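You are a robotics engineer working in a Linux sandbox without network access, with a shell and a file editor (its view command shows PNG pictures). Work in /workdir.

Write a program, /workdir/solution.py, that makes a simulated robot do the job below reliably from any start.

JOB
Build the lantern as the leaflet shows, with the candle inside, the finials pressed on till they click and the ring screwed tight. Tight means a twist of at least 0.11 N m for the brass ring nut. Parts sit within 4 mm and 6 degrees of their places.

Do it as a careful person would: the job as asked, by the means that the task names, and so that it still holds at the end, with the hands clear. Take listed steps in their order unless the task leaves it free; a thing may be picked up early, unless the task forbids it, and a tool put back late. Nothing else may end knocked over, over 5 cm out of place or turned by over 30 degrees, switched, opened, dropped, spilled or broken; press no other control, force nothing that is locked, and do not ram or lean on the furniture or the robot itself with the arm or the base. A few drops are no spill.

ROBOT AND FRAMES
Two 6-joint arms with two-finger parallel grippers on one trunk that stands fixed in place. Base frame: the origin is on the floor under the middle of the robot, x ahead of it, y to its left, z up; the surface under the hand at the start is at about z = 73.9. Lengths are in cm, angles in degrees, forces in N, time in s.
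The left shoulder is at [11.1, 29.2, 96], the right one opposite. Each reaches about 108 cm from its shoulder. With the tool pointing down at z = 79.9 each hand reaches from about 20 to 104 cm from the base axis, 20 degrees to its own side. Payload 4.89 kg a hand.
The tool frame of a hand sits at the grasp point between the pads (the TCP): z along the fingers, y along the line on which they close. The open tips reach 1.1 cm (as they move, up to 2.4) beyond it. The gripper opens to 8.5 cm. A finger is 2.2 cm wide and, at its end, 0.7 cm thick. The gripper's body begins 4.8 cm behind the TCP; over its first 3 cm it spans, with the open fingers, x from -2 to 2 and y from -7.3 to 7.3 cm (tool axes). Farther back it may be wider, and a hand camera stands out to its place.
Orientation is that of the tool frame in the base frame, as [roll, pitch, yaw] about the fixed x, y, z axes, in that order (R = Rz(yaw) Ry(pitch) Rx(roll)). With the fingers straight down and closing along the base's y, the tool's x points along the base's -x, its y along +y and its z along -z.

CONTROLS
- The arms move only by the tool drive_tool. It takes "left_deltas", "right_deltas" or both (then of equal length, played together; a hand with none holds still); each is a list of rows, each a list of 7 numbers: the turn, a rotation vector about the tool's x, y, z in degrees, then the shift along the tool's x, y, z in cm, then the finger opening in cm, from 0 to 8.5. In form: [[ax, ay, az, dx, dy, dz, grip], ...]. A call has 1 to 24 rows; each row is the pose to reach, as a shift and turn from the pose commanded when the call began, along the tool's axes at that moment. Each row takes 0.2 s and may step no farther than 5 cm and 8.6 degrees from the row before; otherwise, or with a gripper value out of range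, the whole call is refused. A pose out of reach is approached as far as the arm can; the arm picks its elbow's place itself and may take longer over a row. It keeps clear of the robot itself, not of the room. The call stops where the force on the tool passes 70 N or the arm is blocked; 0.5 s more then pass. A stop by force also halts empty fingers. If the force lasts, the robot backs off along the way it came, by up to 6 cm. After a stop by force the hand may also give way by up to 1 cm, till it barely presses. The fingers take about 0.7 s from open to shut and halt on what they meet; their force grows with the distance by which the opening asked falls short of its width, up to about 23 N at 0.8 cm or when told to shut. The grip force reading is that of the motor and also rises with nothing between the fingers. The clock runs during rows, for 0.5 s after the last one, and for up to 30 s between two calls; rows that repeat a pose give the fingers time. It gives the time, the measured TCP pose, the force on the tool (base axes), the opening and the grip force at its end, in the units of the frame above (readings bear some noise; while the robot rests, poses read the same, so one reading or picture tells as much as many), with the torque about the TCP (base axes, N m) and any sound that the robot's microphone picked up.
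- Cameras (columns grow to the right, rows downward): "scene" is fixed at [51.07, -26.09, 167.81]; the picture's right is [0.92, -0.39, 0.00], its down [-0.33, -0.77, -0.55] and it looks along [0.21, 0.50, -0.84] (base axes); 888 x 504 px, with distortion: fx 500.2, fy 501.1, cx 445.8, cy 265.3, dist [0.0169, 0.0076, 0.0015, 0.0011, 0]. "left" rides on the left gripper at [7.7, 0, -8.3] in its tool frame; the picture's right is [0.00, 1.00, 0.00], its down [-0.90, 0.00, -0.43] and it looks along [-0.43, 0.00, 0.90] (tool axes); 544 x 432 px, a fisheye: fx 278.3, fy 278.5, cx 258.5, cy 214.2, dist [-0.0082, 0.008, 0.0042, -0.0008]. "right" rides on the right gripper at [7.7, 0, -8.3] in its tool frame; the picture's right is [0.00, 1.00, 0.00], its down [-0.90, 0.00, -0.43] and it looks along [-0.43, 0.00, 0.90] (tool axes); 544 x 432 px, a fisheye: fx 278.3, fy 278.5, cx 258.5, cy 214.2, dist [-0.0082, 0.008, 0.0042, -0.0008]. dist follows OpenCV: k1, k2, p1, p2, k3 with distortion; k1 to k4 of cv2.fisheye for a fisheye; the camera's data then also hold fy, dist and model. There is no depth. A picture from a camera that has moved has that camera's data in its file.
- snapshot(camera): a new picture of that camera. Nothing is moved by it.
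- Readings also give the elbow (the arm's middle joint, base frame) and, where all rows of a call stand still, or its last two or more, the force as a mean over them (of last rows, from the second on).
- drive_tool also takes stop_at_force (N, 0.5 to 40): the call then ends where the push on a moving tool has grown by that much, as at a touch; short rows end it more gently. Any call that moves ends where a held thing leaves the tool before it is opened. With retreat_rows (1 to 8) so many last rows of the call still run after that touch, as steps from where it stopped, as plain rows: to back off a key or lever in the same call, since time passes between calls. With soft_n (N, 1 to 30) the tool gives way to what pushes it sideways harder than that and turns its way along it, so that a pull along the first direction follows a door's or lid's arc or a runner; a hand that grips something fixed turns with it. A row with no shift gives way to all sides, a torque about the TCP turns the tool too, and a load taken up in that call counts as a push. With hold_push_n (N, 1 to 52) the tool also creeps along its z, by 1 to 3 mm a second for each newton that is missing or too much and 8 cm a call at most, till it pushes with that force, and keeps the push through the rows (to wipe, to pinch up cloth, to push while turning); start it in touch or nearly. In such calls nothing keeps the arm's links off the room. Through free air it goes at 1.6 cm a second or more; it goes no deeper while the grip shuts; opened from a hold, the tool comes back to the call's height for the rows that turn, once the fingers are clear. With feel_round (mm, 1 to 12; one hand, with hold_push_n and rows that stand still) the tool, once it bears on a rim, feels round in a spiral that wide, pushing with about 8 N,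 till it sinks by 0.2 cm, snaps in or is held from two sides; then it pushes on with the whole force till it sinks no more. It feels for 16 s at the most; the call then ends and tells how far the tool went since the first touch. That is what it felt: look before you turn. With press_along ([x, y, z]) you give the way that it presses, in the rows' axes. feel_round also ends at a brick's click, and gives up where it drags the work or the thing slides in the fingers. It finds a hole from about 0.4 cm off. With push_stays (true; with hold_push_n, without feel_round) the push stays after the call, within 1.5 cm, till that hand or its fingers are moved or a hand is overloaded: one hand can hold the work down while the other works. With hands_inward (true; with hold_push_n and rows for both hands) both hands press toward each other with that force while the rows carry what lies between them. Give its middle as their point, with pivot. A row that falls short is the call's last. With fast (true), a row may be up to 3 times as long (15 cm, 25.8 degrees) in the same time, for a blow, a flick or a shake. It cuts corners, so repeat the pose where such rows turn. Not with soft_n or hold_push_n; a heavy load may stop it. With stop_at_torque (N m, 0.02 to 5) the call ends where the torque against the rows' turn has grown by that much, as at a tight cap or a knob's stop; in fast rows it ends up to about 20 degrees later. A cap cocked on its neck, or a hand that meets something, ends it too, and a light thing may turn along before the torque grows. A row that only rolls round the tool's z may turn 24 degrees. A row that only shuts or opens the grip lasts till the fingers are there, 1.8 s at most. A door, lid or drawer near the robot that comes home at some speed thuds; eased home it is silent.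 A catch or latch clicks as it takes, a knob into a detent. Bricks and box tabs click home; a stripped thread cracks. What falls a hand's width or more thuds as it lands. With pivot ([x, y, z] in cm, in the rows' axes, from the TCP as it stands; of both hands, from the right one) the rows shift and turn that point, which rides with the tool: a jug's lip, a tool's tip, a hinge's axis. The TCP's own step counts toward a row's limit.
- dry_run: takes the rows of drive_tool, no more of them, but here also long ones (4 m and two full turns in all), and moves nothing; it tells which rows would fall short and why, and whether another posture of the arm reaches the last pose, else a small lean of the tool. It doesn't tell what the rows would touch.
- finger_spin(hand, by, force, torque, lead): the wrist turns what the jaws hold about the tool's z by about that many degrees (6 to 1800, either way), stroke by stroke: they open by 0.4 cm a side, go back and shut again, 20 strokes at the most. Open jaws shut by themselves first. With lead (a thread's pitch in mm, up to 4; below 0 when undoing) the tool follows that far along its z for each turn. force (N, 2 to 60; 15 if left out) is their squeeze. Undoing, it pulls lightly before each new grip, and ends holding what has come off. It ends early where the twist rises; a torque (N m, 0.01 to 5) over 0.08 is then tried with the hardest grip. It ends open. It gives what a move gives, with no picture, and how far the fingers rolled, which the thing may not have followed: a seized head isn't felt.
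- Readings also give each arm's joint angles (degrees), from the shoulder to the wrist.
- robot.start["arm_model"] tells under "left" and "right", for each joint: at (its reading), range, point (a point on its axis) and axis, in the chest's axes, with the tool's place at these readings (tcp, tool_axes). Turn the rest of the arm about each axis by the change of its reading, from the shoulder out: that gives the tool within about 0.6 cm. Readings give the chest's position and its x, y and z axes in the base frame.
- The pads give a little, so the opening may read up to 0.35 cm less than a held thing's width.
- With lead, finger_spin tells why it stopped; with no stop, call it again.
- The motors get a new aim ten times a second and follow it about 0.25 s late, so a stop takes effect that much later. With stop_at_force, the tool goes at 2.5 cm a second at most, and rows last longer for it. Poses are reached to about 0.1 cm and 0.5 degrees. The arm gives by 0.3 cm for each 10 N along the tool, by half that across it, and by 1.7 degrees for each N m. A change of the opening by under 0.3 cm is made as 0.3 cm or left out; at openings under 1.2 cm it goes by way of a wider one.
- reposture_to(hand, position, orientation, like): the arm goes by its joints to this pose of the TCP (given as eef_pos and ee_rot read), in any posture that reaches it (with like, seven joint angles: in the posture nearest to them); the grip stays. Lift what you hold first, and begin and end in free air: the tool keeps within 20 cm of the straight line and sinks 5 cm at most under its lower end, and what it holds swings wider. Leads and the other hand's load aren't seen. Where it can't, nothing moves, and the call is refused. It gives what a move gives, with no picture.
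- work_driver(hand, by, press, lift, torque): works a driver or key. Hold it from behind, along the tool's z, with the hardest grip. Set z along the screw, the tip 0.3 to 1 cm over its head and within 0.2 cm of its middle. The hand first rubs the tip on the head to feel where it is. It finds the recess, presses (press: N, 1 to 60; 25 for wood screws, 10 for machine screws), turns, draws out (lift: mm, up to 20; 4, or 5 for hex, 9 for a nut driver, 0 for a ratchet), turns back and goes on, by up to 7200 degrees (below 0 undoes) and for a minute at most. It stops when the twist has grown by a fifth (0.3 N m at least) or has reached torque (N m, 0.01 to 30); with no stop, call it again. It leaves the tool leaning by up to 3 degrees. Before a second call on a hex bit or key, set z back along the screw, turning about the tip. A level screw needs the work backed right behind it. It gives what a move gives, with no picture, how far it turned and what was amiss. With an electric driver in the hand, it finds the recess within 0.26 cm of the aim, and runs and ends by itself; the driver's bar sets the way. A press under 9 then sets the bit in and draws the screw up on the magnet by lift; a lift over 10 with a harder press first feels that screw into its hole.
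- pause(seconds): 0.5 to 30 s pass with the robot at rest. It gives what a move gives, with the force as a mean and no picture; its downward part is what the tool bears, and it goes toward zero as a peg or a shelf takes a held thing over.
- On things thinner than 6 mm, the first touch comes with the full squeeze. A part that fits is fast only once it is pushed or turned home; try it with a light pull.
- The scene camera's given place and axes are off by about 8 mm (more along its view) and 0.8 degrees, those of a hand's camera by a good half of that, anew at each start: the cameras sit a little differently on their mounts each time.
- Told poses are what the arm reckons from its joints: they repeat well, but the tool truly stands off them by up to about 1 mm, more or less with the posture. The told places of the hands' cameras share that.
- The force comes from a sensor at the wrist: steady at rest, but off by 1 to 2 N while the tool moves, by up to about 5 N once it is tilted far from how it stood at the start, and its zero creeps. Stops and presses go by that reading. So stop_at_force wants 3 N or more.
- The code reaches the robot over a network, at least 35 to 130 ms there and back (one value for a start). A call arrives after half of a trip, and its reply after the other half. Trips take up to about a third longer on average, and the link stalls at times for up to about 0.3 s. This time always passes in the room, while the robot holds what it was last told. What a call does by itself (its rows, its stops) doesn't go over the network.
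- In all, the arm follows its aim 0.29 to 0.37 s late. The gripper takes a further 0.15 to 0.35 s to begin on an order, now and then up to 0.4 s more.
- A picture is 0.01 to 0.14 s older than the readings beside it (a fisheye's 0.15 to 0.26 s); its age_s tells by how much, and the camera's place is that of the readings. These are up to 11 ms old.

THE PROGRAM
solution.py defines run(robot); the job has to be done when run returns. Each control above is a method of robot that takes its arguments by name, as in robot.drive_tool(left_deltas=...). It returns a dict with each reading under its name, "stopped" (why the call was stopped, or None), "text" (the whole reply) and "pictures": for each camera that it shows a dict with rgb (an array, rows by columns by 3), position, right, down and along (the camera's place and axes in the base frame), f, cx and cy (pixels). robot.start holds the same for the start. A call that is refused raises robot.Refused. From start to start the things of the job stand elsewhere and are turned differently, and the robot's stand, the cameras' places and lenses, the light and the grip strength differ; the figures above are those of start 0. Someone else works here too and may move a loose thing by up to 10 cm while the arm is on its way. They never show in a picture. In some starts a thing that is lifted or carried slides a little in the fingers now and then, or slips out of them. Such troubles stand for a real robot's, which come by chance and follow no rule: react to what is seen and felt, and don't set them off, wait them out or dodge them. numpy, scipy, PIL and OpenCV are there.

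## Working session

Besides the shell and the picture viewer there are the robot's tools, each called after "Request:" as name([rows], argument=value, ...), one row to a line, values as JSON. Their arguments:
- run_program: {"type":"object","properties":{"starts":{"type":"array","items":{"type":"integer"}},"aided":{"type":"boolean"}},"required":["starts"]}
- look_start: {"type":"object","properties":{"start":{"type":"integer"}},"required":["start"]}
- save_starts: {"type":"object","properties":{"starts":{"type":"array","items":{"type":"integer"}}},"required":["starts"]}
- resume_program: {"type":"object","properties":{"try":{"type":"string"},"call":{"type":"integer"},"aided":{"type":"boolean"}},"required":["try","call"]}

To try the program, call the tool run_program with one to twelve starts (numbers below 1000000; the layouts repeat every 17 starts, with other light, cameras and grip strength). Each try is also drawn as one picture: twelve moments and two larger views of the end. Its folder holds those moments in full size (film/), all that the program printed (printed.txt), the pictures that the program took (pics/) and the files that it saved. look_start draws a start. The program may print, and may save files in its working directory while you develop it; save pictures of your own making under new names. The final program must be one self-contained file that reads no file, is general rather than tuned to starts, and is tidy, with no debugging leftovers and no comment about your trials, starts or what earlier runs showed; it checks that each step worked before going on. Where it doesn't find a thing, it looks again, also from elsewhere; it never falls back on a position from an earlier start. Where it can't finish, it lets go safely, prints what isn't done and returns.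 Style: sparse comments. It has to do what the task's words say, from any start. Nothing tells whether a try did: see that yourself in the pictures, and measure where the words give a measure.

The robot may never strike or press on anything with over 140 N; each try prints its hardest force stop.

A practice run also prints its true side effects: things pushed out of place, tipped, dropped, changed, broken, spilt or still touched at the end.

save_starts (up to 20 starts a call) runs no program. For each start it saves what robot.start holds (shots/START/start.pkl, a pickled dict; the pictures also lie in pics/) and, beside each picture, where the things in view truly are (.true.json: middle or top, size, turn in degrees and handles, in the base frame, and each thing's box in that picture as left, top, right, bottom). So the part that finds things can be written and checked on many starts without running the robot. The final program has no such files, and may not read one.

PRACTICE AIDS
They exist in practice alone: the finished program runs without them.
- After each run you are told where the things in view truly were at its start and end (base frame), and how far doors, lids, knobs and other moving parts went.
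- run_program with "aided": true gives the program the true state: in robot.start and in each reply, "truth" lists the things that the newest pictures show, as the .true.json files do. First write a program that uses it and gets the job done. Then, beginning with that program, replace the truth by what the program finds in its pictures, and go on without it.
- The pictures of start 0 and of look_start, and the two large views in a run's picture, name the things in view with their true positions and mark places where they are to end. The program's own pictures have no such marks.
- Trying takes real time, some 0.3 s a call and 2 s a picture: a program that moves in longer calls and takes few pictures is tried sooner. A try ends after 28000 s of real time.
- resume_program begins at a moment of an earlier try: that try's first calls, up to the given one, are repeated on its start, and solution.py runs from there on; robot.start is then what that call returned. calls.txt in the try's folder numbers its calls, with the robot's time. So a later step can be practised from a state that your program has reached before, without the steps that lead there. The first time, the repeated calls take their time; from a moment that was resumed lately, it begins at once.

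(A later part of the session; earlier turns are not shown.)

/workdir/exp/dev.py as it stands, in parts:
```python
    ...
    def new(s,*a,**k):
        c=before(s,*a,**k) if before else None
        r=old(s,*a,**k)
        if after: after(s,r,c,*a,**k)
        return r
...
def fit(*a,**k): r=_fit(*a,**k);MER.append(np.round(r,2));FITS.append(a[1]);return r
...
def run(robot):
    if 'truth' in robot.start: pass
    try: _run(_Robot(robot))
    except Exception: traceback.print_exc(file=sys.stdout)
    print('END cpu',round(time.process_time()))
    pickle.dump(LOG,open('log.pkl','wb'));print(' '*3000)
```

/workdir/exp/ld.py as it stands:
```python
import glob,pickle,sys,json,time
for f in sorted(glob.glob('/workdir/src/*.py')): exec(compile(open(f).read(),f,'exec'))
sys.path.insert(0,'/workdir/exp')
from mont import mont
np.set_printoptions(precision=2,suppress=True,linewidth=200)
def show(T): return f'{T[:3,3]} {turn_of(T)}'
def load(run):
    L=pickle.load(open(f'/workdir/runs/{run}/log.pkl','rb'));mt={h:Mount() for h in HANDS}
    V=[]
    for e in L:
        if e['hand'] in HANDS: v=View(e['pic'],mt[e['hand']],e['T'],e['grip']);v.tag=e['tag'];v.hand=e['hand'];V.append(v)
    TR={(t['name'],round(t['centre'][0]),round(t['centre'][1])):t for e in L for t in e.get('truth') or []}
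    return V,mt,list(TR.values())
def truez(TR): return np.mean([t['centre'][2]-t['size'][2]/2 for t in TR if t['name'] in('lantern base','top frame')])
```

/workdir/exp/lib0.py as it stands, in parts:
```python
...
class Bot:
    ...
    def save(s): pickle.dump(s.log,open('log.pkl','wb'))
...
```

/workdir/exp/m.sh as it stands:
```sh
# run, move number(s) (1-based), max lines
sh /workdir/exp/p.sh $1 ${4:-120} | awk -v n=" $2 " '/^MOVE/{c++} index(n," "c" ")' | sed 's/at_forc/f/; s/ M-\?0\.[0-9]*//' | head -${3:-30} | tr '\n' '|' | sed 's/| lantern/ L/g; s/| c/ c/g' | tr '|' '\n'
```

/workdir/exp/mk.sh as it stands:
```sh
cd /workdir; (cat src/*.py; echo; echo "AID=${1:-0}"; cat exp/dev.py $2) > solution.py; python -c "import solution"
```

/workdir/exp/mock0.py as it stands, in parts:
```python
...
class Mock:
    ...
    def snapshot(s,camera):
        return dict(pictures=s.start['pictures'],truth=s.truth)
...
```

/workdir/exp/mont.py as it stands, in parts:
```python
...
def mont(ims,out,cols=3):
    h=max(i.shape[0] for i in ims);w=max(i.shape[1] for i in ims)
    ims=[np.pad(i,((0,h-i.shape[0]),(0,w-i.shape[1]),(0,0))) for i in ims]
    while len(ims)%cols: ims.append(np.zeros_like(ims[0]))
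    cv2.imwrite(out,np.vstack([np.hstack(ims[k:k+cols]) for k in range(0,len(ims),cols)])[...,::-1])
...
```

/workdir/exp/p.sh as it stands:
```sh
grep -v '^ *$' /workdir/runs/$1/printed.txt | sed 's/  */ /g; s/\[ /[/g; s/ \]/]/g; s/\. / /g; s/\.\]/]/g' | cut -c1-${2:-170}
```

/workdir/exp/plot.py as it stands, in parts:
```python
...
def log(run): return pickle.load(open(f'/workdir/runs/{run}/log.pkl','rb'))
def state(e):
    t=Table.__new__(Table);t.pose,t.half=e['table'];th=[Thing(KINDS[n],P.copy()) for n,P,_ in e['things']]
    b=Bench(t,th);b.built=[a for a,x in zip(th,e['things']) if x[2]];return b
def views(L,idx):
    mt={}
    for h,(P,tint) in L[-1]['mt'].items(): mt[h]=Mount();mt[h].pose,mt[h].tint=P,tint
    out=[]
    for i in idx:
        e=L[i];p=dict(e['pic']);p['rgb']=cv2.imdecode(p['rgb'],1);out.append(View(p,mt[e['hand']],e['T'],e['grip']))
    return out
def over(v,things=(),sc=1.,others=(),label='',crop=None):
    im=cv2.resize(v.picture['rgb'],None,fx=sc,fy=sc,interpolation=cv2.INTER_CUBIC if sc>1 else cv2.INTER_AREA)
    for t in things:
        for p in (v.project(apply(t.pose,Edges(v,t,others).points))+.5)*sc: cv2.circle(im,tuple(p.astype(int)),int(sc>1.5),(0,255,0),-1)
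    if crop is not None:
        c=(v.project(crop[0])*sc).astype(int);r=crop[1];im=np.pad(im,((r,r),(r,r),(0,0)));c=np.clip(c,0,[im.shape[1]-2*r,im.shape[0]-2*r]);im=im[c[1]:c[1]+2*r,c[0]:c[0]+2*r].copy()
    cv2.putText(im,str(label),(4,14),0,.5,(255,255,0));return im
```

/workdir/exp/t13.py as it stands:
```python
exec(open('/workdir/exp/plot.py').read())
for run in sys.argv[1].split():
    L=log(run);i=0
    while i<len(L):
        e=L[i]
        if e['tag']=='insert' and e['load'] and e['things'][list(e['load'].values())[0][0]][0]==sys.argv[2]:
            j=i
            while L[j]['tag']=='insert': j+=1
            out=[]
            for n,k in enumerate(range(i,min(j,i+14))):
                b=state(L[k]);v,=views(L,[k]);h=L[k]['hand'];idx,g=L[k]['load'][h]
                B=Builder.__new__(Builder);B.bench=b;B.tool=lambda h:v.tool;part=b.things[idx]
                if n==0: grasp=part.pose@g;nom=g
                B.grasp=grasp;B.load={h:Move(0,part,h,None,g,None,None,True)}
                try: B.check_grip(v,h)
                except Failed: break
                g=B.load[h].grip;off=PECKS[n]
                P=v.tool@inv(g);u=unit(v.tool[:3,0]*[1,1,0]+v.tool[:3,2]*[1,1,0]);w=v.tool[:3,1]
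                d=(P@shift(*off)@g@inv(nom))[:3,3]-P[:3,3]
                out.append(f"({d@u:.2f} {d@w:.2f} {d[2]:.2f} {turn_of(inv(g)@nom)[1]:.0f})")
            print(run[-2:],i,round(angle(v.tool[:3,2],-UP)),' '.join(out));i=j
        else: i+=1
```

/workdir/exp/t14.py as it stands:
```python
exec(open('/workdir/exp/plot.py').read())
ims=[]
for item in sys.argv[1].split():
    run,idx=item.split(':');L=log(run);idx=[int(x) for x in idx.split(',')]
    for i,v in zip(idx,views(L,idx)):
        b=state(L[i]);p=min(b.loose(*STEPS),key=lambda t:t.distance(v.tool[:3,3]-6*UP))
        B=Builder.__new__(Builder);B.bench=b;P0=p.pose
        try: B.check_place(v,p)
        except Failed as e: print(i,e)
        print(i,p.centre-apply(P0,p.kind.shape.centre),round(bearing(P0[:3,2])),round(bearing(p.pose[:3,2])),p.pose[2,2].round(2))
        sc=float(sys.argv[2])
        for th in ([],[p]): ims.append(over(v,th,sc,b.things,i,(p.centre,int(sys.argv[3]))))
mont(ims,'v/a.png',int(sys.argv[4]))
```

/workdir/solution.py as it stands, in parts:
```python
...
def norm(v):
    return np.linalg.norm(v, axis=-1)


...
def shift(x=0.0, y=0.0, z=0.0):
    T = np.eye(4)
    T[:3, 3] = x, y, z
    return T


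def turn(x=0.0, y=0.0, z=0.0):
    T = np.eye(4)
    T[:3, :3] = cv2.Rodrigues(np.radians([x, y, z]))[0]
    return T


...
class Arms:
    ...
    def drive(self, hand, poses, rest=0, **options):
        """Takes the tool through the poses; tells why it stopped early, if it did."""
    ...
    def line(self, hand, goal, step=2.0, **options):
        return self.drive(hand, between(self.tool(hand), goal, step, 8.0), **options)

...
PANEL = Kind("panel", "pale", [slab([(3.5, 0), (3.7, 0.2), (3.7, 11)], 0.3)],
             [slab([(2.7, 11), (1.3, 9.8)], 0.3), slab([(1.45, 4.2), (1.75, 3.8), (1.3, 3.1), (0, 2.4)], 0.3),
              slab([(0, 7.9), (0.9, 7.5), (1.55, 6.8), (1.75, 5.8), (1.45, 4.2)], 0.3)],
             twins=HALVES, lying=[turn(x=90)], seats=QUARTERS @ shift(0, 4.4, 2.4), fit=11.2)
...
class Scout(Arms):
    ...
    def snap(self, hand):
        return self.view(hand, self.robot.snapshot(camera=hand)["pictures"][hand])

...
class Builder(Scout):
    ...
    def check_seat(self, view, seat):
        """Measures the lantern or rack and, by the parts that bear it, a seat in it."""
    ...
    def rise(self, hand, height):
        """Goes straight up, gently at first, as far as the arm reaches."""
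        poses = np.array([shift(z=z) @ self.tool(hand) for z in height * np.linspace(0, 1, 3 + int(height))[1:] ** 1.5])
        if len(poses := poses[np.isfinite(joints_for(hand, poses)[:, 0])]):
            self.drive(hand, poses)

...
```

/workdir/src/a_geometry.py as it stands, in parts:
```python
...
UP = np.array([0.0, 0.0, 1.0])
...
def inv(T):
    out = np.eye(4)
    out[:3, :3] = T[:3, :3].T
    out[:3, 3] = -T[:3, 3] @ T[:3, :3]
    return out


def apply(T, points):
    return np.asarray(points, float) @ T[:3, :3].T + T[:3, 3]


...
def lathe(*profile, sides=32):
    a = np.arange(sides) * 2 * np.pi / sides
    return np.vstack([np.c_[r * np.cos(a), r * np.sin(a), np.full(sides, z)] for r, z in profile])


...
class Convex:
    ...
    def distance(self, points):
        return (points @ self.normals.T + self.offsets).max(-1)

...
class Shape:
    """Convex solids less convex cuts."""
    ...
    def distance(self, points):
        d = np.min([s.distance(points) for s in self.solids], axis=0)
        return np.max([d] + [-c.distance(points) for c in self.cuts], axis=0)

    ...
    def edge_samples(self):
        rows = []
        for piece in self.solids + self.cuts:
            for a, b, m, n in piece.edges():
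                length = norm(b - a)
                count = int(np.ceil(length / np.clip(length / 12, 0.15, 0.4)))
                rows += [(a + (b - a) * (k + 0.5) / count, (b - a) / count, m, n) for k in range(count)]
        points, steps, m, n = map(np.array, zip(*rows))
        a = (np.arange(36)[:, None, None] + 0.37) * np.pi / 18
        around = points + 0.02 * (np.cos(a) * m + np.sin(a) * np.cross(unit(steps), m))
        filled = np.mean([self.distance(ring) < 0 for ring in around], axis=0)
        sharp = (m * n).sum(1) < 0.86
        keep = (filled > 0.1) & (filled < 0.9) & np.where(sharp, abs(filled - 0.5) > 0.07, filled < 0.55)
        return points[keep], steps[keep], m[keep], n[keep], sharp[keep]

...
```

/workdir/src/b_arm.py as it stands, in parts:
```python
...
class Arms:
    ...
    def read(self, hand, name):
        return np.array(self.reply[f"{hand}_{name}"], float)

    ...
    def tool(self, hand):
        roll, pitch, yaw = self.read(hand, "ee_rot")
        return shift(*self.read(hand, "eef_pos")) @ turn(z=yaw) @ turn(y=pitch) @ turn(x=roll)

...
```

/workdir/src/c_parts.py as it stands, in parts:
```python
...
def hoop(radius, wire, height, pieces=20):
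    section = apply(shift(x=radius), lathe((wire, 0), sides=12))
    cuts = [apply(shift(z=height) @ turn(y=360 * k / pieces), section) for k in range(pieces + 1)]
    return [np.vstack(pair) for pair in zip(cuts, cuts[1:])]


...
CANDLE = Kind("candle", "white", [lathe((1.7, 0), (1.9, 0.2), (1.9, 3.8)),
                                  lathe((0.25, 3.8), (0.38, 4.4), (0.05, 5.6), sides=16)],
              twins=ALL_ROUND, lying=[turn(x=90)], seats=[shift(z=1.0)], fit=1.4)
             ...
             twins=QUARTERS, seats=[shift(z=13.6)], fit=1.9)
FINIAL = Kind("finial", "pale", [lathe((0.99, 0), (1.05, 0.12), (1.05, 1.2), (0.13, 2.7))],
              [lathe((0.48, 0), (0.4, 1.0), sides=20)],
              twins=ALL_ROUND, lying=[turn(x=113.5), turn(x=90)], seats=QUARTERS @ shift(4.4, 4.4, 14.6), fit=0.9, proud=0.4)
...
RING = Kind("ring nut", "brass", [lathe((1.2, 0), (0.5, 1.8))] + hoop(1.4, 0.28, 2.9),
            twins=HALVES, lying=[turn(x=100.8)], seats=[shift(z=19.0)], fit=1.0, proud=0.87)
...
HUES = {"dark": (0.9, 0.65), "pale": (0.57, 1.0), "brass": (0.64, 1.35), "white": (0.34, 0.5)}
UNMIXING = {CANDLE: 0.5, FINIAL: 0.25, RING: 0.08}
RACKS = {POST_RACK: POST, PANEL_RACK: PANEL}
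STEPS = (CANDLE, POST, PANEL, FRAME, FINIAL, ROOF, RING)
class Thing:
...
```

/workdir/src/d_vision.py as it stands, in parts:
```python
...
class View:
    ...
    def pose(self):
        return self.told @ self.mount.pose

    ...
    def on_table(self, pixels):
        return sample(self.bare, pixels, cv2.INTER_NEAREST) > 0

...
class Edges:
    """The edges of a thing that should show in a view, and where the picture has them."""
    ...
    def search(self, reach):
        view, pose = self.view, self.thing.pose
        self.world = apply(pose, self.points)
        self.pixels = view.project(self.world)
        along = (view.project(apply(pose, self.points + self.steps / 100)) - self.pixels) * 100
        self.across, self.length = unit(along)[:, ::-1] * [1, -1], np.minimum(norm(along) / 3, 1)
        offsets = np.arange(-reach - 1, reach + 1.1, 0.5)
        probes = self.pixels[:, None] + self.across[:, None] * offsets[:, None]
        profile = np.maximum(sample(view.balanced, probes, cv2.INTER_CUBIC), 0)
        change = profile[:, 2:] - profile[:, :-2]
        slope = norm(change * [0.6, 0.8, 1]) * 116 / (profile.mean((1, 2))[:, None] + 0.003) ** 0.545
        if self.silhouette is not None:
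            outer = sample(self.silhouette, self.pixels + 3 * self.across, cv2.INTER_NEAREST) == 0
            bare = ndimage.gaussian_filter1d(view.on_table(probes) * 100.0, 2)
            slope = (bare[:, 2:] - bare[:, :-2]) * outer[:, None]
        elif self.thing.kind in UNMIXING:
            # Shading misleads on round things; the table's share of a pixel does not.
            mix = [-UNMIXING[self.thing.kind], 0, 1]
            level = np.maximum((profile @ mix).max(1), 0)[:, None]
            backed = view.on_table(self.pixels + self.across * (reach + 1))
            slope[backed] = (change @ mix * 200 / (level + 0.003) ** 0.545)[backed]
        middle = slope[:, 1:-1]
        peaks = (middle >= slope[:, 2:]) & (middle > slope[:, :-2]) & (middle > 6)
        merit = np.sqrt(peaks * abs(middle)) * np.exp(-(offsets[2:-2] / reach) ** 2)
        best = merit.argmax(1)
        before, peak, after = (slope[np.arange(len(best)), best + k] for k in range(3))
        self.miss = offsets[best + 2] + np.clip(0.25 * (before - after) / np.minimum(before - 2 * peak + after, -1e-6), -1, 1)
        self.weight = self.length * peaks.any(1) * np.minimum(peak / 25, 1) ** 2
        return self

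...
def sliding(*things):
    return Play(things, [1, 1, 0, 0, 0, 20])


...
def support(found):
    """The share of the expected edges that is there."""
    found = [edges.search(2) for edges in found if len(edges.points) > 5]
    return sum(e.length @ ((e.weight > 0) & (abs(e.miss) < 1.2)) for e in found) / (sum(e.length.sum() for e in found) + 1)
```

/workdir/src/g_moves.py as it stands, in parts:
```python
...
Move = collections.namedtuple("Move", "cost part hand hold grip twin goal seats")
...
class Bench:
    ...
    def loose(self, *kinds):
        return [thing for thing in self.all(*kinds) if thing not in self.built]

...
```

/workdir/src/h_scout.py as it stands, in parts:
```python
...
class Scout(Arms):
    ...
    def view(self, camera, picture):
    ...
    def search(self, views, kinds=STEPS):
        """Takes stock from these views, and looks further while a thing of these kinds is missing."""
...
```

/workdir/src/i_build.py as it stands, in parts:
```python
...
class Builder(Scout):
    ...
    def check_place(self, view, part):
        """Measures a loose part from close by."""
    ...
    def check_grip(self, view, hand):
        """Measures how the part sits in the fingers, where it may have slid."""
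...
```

View /workdir/v/a.png

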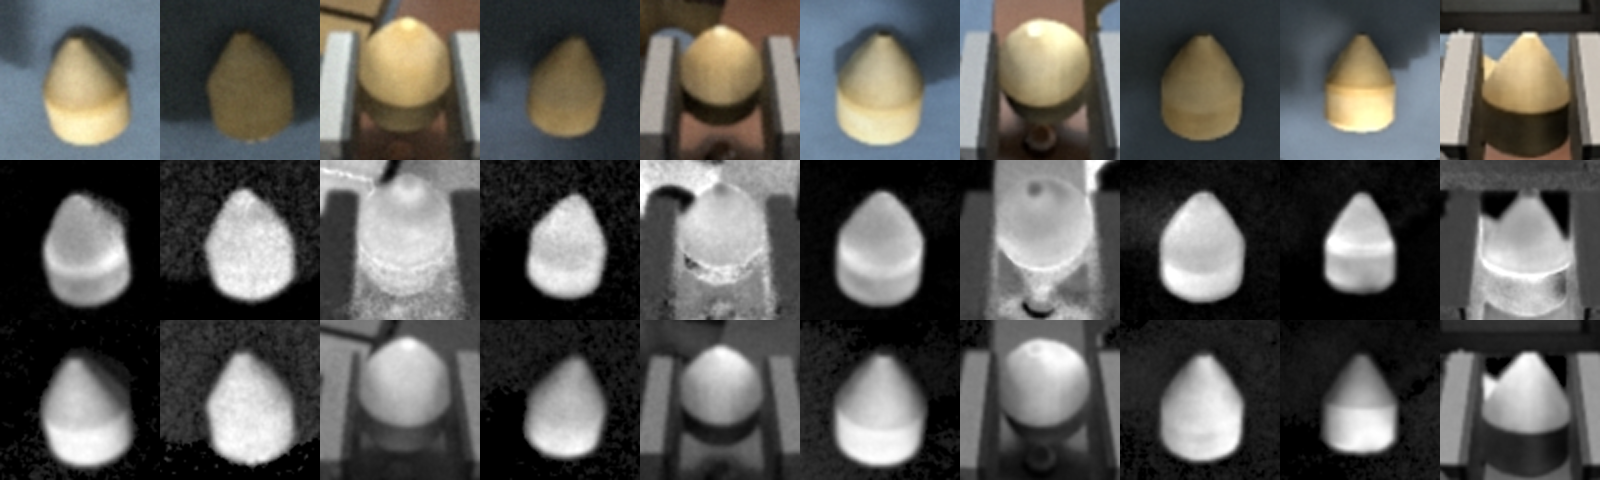

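```bash
cd /workdir && python - <<'EOF'
s=open('src/d_vision.py').read()
a=s.index("        elif self.thing.kind in UNMIXING:");b=s.index("        middle = slope[:, 1:-1]")
s=s[:a]+'''        elif self.thing.kind in ROUND:
            # Shading and shadows mislead on round things; their hue against the table does not.
            hue = ndimage.gaussian_filter1d(np.log(profile + 0.003) @ [-0.5, -0.5, 1], 1)
            backed = view.on_table(self.pixels + self.across * (reach + 2))
            slope[backed] = 150 * (hue[:, 2:] - hue[:, :-2])[backed] - 6
'''+s[b:]
open('src/d_vision.py','w').write(s)
s=open('src/c_parts.py').read()
s=s.replace("UNMIXING = {CANDLE: 0.5, FINIAL: 0.25, RING: 0.08}","ROUND = (CANDLE, FINIAL, RING)")
open('src/c_parts.py','w').write(s)
EOF
sed -i 's/print(i,p.centre-apply/print(i,round(support([Edges(v,p,b.things)]),2),p.centre-apply/' exp/t14.py; python exp/t14.py "025_start6:65,66,72,103,104,105 025_start3:93,102,104,105,106,107 025_start4:51,62 025_start5:24,25" 2.6 100 8
```

```text
65 0.85 [-0.1   0.05  0.  ] 148 159 -0.4
66 0.76 [-0.06  0.02  0.  ] 157 159 -0.4
72 0.62 [-0.25 -0.36  0.  ] -104 -95 -0.4
103 0.69 [ 0.01  0.12 -0.  ] -131 -133 -0.19
104 0.57 [ 0.25  0.07 -0.  ] 0 -148 1.0
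105 0.52 [ 0.08 -0.06 -0.  ] -90 109 1.0
93 0.59 [-0.19 -0.21  0.  ] -79 -86 -0.4
102 0.55 [-0.    0.03  0.  ] 93 70 -0.4
104 0.9 [-0.24  0.22  0.  ] 136 133 -0.4
105 0.88 [-0.1   0.15  0.  ] 141 133 -0.4
106 0.87 [-0.04  0.05  0.  ] 125 133 -0.4
107 0.87 [-0.08  0.07  0.  ] 144 133 -0.4
51 0.54 [ 0.09 -0.25  0.  ] -58 -59 -0.4
62 0.83 [ 0.2   0.08 -0.  ] 19 18 -0.4
24 0.79 [-0.04 -0.01  0.  ] 167 156 1.0
25 0.82 [-0.01 -0.05  0.  ] 170 154 1.0
```

View /workdir/v/a.png

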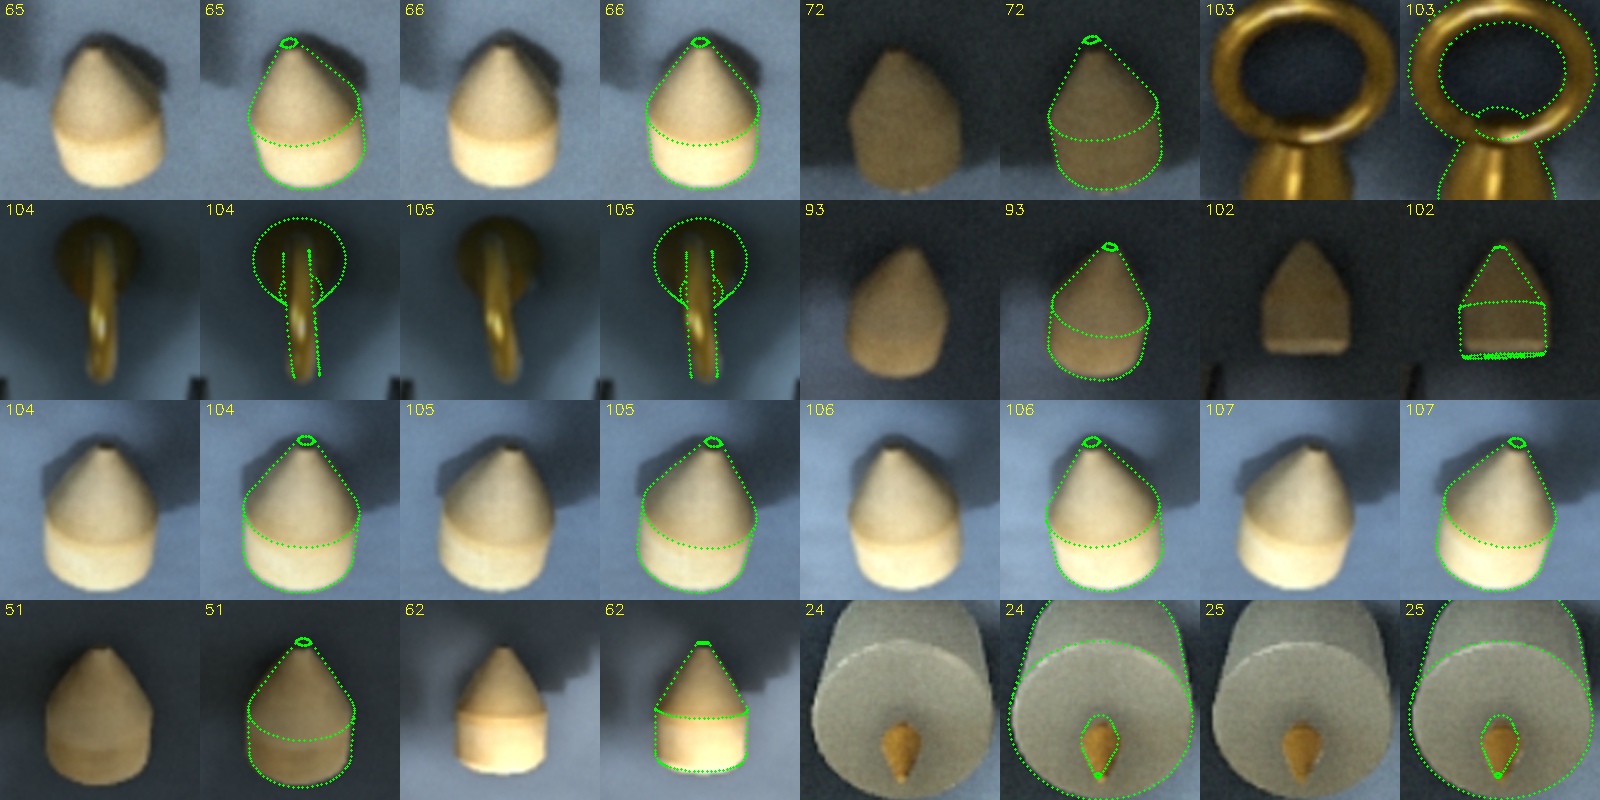

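```bash
cd /workdir && cat > exp/t17.py <<'EOF'
exec(open('/workdir/exp/plot.py').read())
D=[]
for run in ('025_start3','025_start4','025_start6','019_start8'):
    L=log(run)
    for i,e in enumerate(L[:126]):
        if e['tag']=='pick':
            b=state(e);p=min(b.loose(*STEPS),key=lambda t:t.distance(e['T'][:3,3]-6*UP))
            if p.kind is FINIAL:
                v,=views(L,[i]);B=Builder.__new__(Builder);B.bench=b;B.check_place(v,p);D.append((v,p))
print(len(D))
def cost(x):
    r,h,rm,rt,zt,c=x
    FINIAL.shape=Shape([lathe((r-c,0),(r,0.12),(r,h),(rm,2.0),(rt,zt))],[lathe((0.48,0),(0.4,1.0),sides=20)]);t=0
    for v,p in D:
        q=Thing(FINIAL,p.pose);fit([v],[q],[sliding(q)],(),(3,2,2));e=Edges(v,q).search(3);w=e.length*(e.weight>0)
        t+=w@np.minimum(abs(e.miss),2)/w.sum()
    return t/len(D)
x=np.array([1.05,1.2,.6,.15,2.7,.06]);best=cost(x);print(best)
for st in (.05,.025):
    for k in list(range(6))*2:
        for s in (st,-st):
            y=x.copy();y[k]+=s;c=cost(y)
            if c<best: x,best=y,c;break
    print(x,best)
EOF
python exp/t17.py
```

```text
Traceback (most recent call last):
  File "/workdir/exp/t17.py", line 9, in <module>
    v,=views(L,[i]);B=Builder.__new__(Builder);B.bench=b;B.check_place(v,p);D.append((v,p))
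                                                         ~~~~~~~~~~~~~^^^^^
  File "/workdir/src/i_build.py", line 28, in check_place
    raise Lost(f"the {part.kind.name} is not where it was")
Lost: the finial is not where it was
```

```bash
cd /workdir && sed -i 's/;B.check_place(v,p);D.append((v,p))/\n                try: B.check_place(v,p);D.append((v,p))\n                except Lost: print("lost",run,i)/' exp/t17.py && python exp/t17.py
```

```text
lost 019_start8 70
45
0.6776405780693968
[1.05 1.15 0.65 0.05 2.7  0.06] 0.6194148667882179
[1.05 1.17 0.65 0.05 2.68 0.06] 0.6191068235794887
```

```bash
cd /workdir && sed -i 's/(1.05, 1.2), (0.13, 2.7))/(1.05, 1.2), (0.61, 2.0), (0.1, 2.68))/; s/lathe((wire, 0), sides=12)/lathe((wire, 0), sides=14)/' src/c_parts.py && sed -i 's/sum(1) < 0.86/sum(1) < 0.885/' src/a_geometry.py && python exp/t13.py "025_start3 025_start4 025_start6" finial | cut -c1-150; cat > exp/t18.py <<'EOF'
exec(open('/workdir/exp/plot.py').read())
ims=[]
for item in sys.argv[1].split():
    run,idx=item.split(':');L=log(run);idx=[int(x) for x in idx.split(',')]
    for k,v in zip(idx,views(L,idx)):
        b=state(L[k]);h=L[k]['hand'];i,g=L[k]['load'][h];part=b.things[i]
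        B=Builder.__new__(Builder);B.bench=b;B.tool=lambda h:v.tool;B.grasp=part.pose@g;B.load={h:Move(0,part,h,None,g,None,None,True)}
        try: B.check_grip(v,h)
        except Failed as e: print(k,e)
        N=v.tool@inv(g);print(k,part.centre-apply(N,part.kind.shape.centre),part.pose[:3,2],round(support([Edges(v,part,b.things)]),2))
        ims.append(over(v,[part],float(sys.argv[2]),b.things,k,(apply(v.tool,[0,0,1.8]),int(sys.argv[3]))))
mont(ims,'v/a.png',int(sys.argv[4]))
EOF
python exp/t18.py "025_start6:69,73,88,96 025_start3:86,90,94,108,127 025_start4:53,59,63" 2.5 110 6
```

```text
t3 86 72 (0.10 -0.03 -0.26 -0)
t3 90 80 (-0.01 0.03 -0.10 -1)
t3 94 81 (-0.05 0.04 0.01 0) (-0.05 0.04 0.07 -2) (-0.12 0.16 0.17 -3) (0.01 0.05 0.18 -4) (-0.02 -0.08 0.06 -5) (-0.21 0.04 0.09 -6)
t3 108 64 (-0.07 -0.05 -0.10 -2) (-0.17 -0.12 0.04 -0) (-0.04 0.09 -0.18 -2) (-0.02 -0.09 0.04 -1) (-0.24 -0.27 0.15 -0) (-0.27 -0.08 0.04 -2) (-0.08 
t3 127 32 (0.12 -0.04 0.39 0) (0.10 -0.08 0.79 1)
t4 53 74 (-0.19 -0.07 0.13 0) (-0.04 -0.04 -0.10 -1)
t4 59 72 (0.01 -0.13 -0.01 -1)
t4 63 109 (-0.41 0.02 0.18 -2) (-0.03 -0.03 -0.03 -2) (0.03 0.11 -0.01 -4)
t4 77 64 (-0.06 -0.10 0.10 -1)
t6 69 64 (0.01 -0.00 -0.29 0)
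t6 73 80 (0.04 -0.00 -0.23 1) (0.00 0.00 -0.20 0) (-0.01 0.11 -0.18 -0) (0.07 0.02 -0.05 -0) (0.07 -0.13 -0.18 -1) (-0.12 -0.00 -0.16 -1) (0.11 0.26 -
t6 88 80 (0.00 -0.05 -0.11 -1)
t6 96 64 (0.01 0.00 -0.02 -0)
69 [-0.06 -0.01  0.29] [-0.04 -0.02  1.  ] 0.89
73 [-0.07  0.04  0.23] [-0.03 -0.    1.  ] 0.88
88 [ 0.02 -0.02  0.11] [0.01 0.02 1.  ] 0.94
96 [-0.01 -0.03  0.01] [-0.01 -0.03  1.  ] 0.73
86 [0.08 0.06 0.26] [ 0.04 -0.03  1.  ] 0.89
90 [-0.01 -0.03  0.1 ] [-0.03 -0.01  1.  ] 0.85
94 [ 0.04  0.05 -0.01] [-0.  0.  1.] 0.94
108 [ 0.11 -0.01  0.1 ] [0.02 0.03 1.  ] 0.8
127 [-0.01 -0.12 -0.39] [-0.01  0.    1.  ] 0.67
53 [-0.14 -0.12 -0.13] [ 0.01 -0.    1.  ] 0.93
59 [-0.03  0.06 -0.  ] [-0.05  0.14  0.99] 0.89
63 [-0.09 -0.45 -0.19] [-0.05 -0.02  1.  ] 0.79
```

View /workdir/v/a.png

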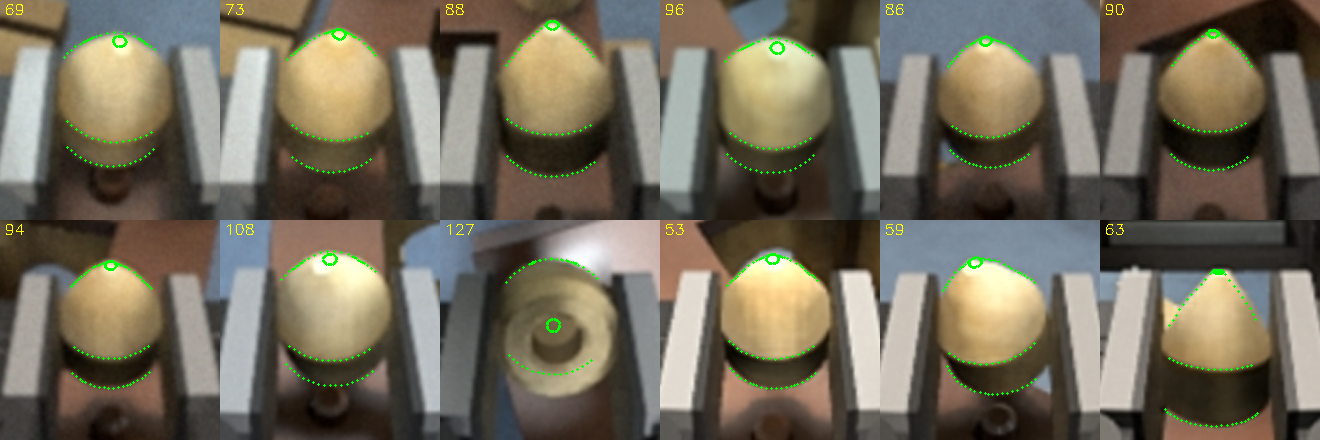

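```bash
cd /workdir && cat > exp/x2.py <<'EOF'
Arms.drive=Arms.drive.__closure__[2].cell_contents
THREAD=[(0,0,1.0,6),(-.45,0,.8,6),(-.45,0,.4,6),(-.45,0,0,6),(-.45,0,0,6),(0,0,0,6),(.45,0,0,6),(.45,0,0,6),(.45,0,-.4,3),(.45,0,-.8,0),(0,0,-1,0),(0,.2,-1,0),(0,.45,-1,0),(0,.45,-1,0),(0,.15,-1,0),(0,-.15,-1,0),(0,-.45,-1,0),(0,-.45,-1,0),(0,0,-1,0),(0,0,-1.5,0)]
def _run(robot):
    b=Builder(robot);h=b.hand;b.grasp=b.g0;m=b.load[h];seat=Thing(PANEL,m.goal)
    v=b.snap(h);b.check_grip(v,h);b.check_seat(v,seat)
    def posts():
        robot.snapshot(camera=h)
        return ' '.join(f"{apply(inv(seat.pose),t['centre']).round(1)}t{t['tilt']}" for t in robot.truth if t['name']=='grooved post' and norm(t['centre']-seat.centre)<6)
    print(posts())
    for a,c in [(0,0),(0,.25),(0,-.25),(.15,.2),(-.15,-.2),(-.15,.3),(.15,-.3),(0,0)]:
        g=b.load[h].grip
        P=[seat.pose@shift(a+x,c+y,11.2+z)@turn(y=t)@g for x,y,z,t in THREAD]
        b.line(h,seat.pose@shift(a,c,13.4)@g,1.0)
        r=b.drive(h,P,stop_at_force=4)
        print(a,c,'STOP' if r else 'in',(inv(seat.pose)@b.tool(h)@inv(g))[:3,3],posts(),end=' | ')
        b.rise(h,5);b.line(h,seat.pose@shift(0,3,14.5)@g,rest=1);print(posts());b.check_grip(b.snap(h),h)
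EOF
python exp/res2.py "025_start5:43" exp/x2.py; sh exp/mk.sh 0 exp/_res.py; sed -i "s/;print(' '\*3000)//" solution.py
```

```text
025_start5:43 call 159 insert
```

Request:
resume_program(try="025_start5", call=159, aided=true)

```text
start 5: the program ran to its end; ended at 439 s after 59 calls; force stops 0; side effects: la panel3 is still touched; picture: runs/029_start5/film.png
truly, at the start (base frame, cm): lantern base middle [90.3, 11.9, 76.1], turned -91.0 degrees; grooved post middle [94.6, 47.5, 82.6], turned -107.0 degrees; lantern panel middle [93.4, -11.4, 81.0], turned 6.0 degrees; grooved post middle [93.0, 42.2, 82.6], turned 73.0 degrees; lantern panel middle [93.8, -16.0, 81.0], turned 6.0 degrees; grooved post middle [91.4, 36.8, 82.6], turned -17.0 degrees; lantern panel middle [94.3, -20.5, 81.0], turned 6.0 degrees; grooved post middle [89.8, 31.4, 82.6], turned 163.0 degrees; lantern panel middle [94.7, -25.1, 81.0], turned 6.0 degrees; battery candle middle [86.3, 0.0, 77.7], turned 166.0 degrees; top frame middle [72.5, 2.2, 75.4], turned 21.0 degrees; lantern roof middle [80.6, -21.6, 77.9], turned 13.0 degrees; pointed finial middle [72.2, 14.9, 75.7], turned 148.0 degrees; pointed finial middle [75.3, 44.1, 75.7], turned 22.0 degrees; pointed finial middle [83.6, 40.7, 75.7], turned 25.0 degrees; pointed finial middle [81.5, 22.6, 75.7], turned 137.0 degrees
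truly, at the end (base frame, cm): lantern base middle [75.0, -16.0, 76.1], turned -180.0 degrees; grooved post middle [79.3, -11.6, 83.2], turned -179.0 degrees; lantern panel middle [93.4, -11.4, 81.0], turned 6.0 degrees; grooved post middle [70.6, -20.4, 83.2], turned 0.0 degrees; lantern panel middle [93.8, -16.0, 81.0], turned 6.0 degrees; grooved post middle [70.5, -11.6, 83.2], turned -90.0 degrees; lantern panel middle [94.3, -20.5, 81.0], turned 6.0 degrees; grooved post middle [79.4, -20.4, 83.2], turned 93.0 degrees; lantern panel middle [82.2, -16.1, 97.3], turned -91.0 degrees; battery candle middle [74.9, -16.0, 78.7], turned 98.0 degrees; top frame middle [72.5, 2.2, 75.4], turned 21.0 degrees; lantern roof middle [83.0, -36.0, 77.9], turned 0.0 degrees; pointed finial middle [72.2, 14.9, 75.7], turned 148.0 degrees; pointed finial middle [75.3, 44.1, 75.7], turned 22.0 degrees; pointed finial middle [83.6, 40.7, 75.7], turned 25.0 degrees; pointed finial middle [81.5, 22.6, 75.7], turned 137.0 degrees
  #0  grip [ 0.02  0.05 -0.01][ 0.3  0.2 -0.3] [0.94]
  lantern [-0.04  0.04 -0.06] 0.4 0.9 0.86
[-4.5  0.   5.9]t0 [4.3 0.1 5.9]t0
0 0 in [0.03 0.06 9.64] [-4.5  0.1  5.9]t0 [4.4 0.1 5.9]t1 | [-4.5  0.1  5.9]t0 [4.3 0.2 5.9]t0
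  #1  grip [0.15 0.03 0.27][ 0.  -1.5  0.1] [0.95]
0 0.25 in [0.07 0.26 9.74] [-4.5  0.1  5.9]t1 [4.3 0.2 5.9]t0 | [-4.5  0.   5.9]t0 [4.3 0.1 5.9]t0
  #2  grip [ 0.04 -0.01  0.48][0.1 0.3 0.1] [0.88]
0 -0.25 in [-0.07 -0.15  9.77] [-4.5 -0.1  5.9]t1 [ 4.3 -0.   5.9]t1 | [-4.5  0.   5.9]t0 [4.3 0.1 5.9]t0
  #3  grip [-0.11 -0.01 -0.02][-0.   0.6 -0.2] [0.96]
0.15 0.2 in [0.13 0.2  9.72] [-4.5  0.1  5.9]t0 [4.3 0.2 5.9]t0 | [-4.5  0.   5.9]t0 [4.3 0.2 5.9]t0
  #4  grip [-0.    0.01  0.02][-0.   0.2 -0. ] [0.97]
-0.15 -0.2 in [-0.22 -0.14  9.72] [-4.6 -0.1  5.9]t1 [ 4.3 -0.   5.9]t1 | [-4.5  0.   5.9]t0 [4.3 0.2 5.9]t0
  #5  grip [0.01 0.03 0.06][-0.1 -0.1  0.2] [0.98]
-0.15 0.3 in [-0.09  0.23  9.68] [-4.5  0.1  5.9]t1 [4.3 0.2 5.9]t0 | [-4.5  0.   5.9]t0 [4.3 0.2 5.9]t0
  #6  grip [-0.03 -0.   -0.02][ 0.1 -0.  -0.1] [0.95]
0.15 -0.3 in [ 0.12 -0.25  9.67] [-4.5 -0.1  5.9]t2 [ 4.4 -0.1  5.9]t2 | [-4.5  0.   5.9]t0 [4.3 0.2 5.9]t0
  #7  grip [-0. -0.  0.][-0.  0.  0.] [0.97]
0 0 in [0.17 0.07 9.7 ] [-4.5  0.   5.9]t0 [4.4 0.1 5.9]t0 | [-4.5  0.   5.9]t0 [4.3 0.2 5.9]t0
  #8  grip [ 0.01 -0.05 -0.  ][ 0.1 -0.  -0.1] [0.97]
END cpu 2
```

```bash
cd /workdir && sh exp/m.sh 025_start3 "7" 14;  sh exp/m.sh 025_start1 "1 4 6" 26 | grep -v -E "ident|rate"; sh exp/m.sh 025_start6 "13" 8; python exp/t18.py "025_start3:32,33,34,35" 1.5 200 4; cp v/a.png v/b.png; python exp/t14.py "025_start1:52,53" 1.5 200 4; python -c "
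from PIL import Image
a,b=Image.open('/workdir/v/a.png'),Image.open('/workdir/v/b.png');c=Image.new('RGB',(1600,800));c.paste(b,(0,0));c.paste(a,(0,400));c.save('/workdir/v/a.png')"
```

```text
MOVE t274.5 c123 post left cost 4.0 lean 10/10 [89 48 81]->[66 17 75] 
 #34 place [-0.02 -0.03 -0] 0.1 [0.59]
 #35Setback: the post sits askew in the fingers.
 #36 grip [0.03 -0.03 -0.17][0.1 -0.1 0] [0.55] L [-0.14 -0.28 -0] 0.3 0.78 0.78 c136 f4 STOP d[-0.03 -0.03 1.74] z87.24 F[1 -0 1] w2.2 
 #37 grip [0.01 0.02 0.02][0.1 -0 0] [0.47] L [0.05 0.01 -0] 0.0 0.61 0.61 c140 f4 STOP d[-0.01 0.02 1.69] z87.21 F[0 0 1] w2.2 
 #38 grip [-0.01 0.02 -0.01][-0.1 0.1 -0] [0.5] L [0.04 0.02 0] 0.5 0.66 0.66 c144 f4 STOP d[-0 -0.02 1.72] z87.23 F[1 0 1] w2.2 
 #39 grip [-0.01 -0.01 0][0 -0 0] [0.49] L [-0.01 -0 -0] 0.4 0.7 0.7
MOVE t107.4 c61 base right cost 4.0 lean 0/0 [78 -45 75]->[64 -85 74] relay
 #28 place [-0.01 -0.02 -0] 0.1 [0.74] c72 f4 STOP d[0.06 -0.03 0.32] z77.32 F[0 0 -3] w4.45 
Setback: no candle is found that can be brought to its place.
MOVE t484.0 c226 finial left cost 8.3 lean 41/72 [73 32 75]->[83 -10 89] 
 #59 place [0.38 0.5 -0] 16.0 [0.57]
 #60 place [-0.07 0.04 -0] 2.0 [0.47]
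Setback: the fingers missed the finial.
 ident finial [75.6 26.1 74.6] -0.4 0.86
SEARCHED 517.2 65 missing []
32 [-0.    0.05  0.  ] [-0.01  0.01  1.  ] 0.41
52 the post is not where it was
52 0.26 [0.01 0.02 0.  ] -146 -143 1.0
53 0.7 [-0.03  0.01 -0.  ] -143 -154 1.0Traceback (most recent call last):
  File "/workdir/exp/t18.py", line 6, in <module>
    b=state(L[k]);h=L[k]['hand'];i,g=L[k]['load'][h];part=b.things[i]
                                     ~~~~~~~~~~~~^^^
KeyError: 'left'
```

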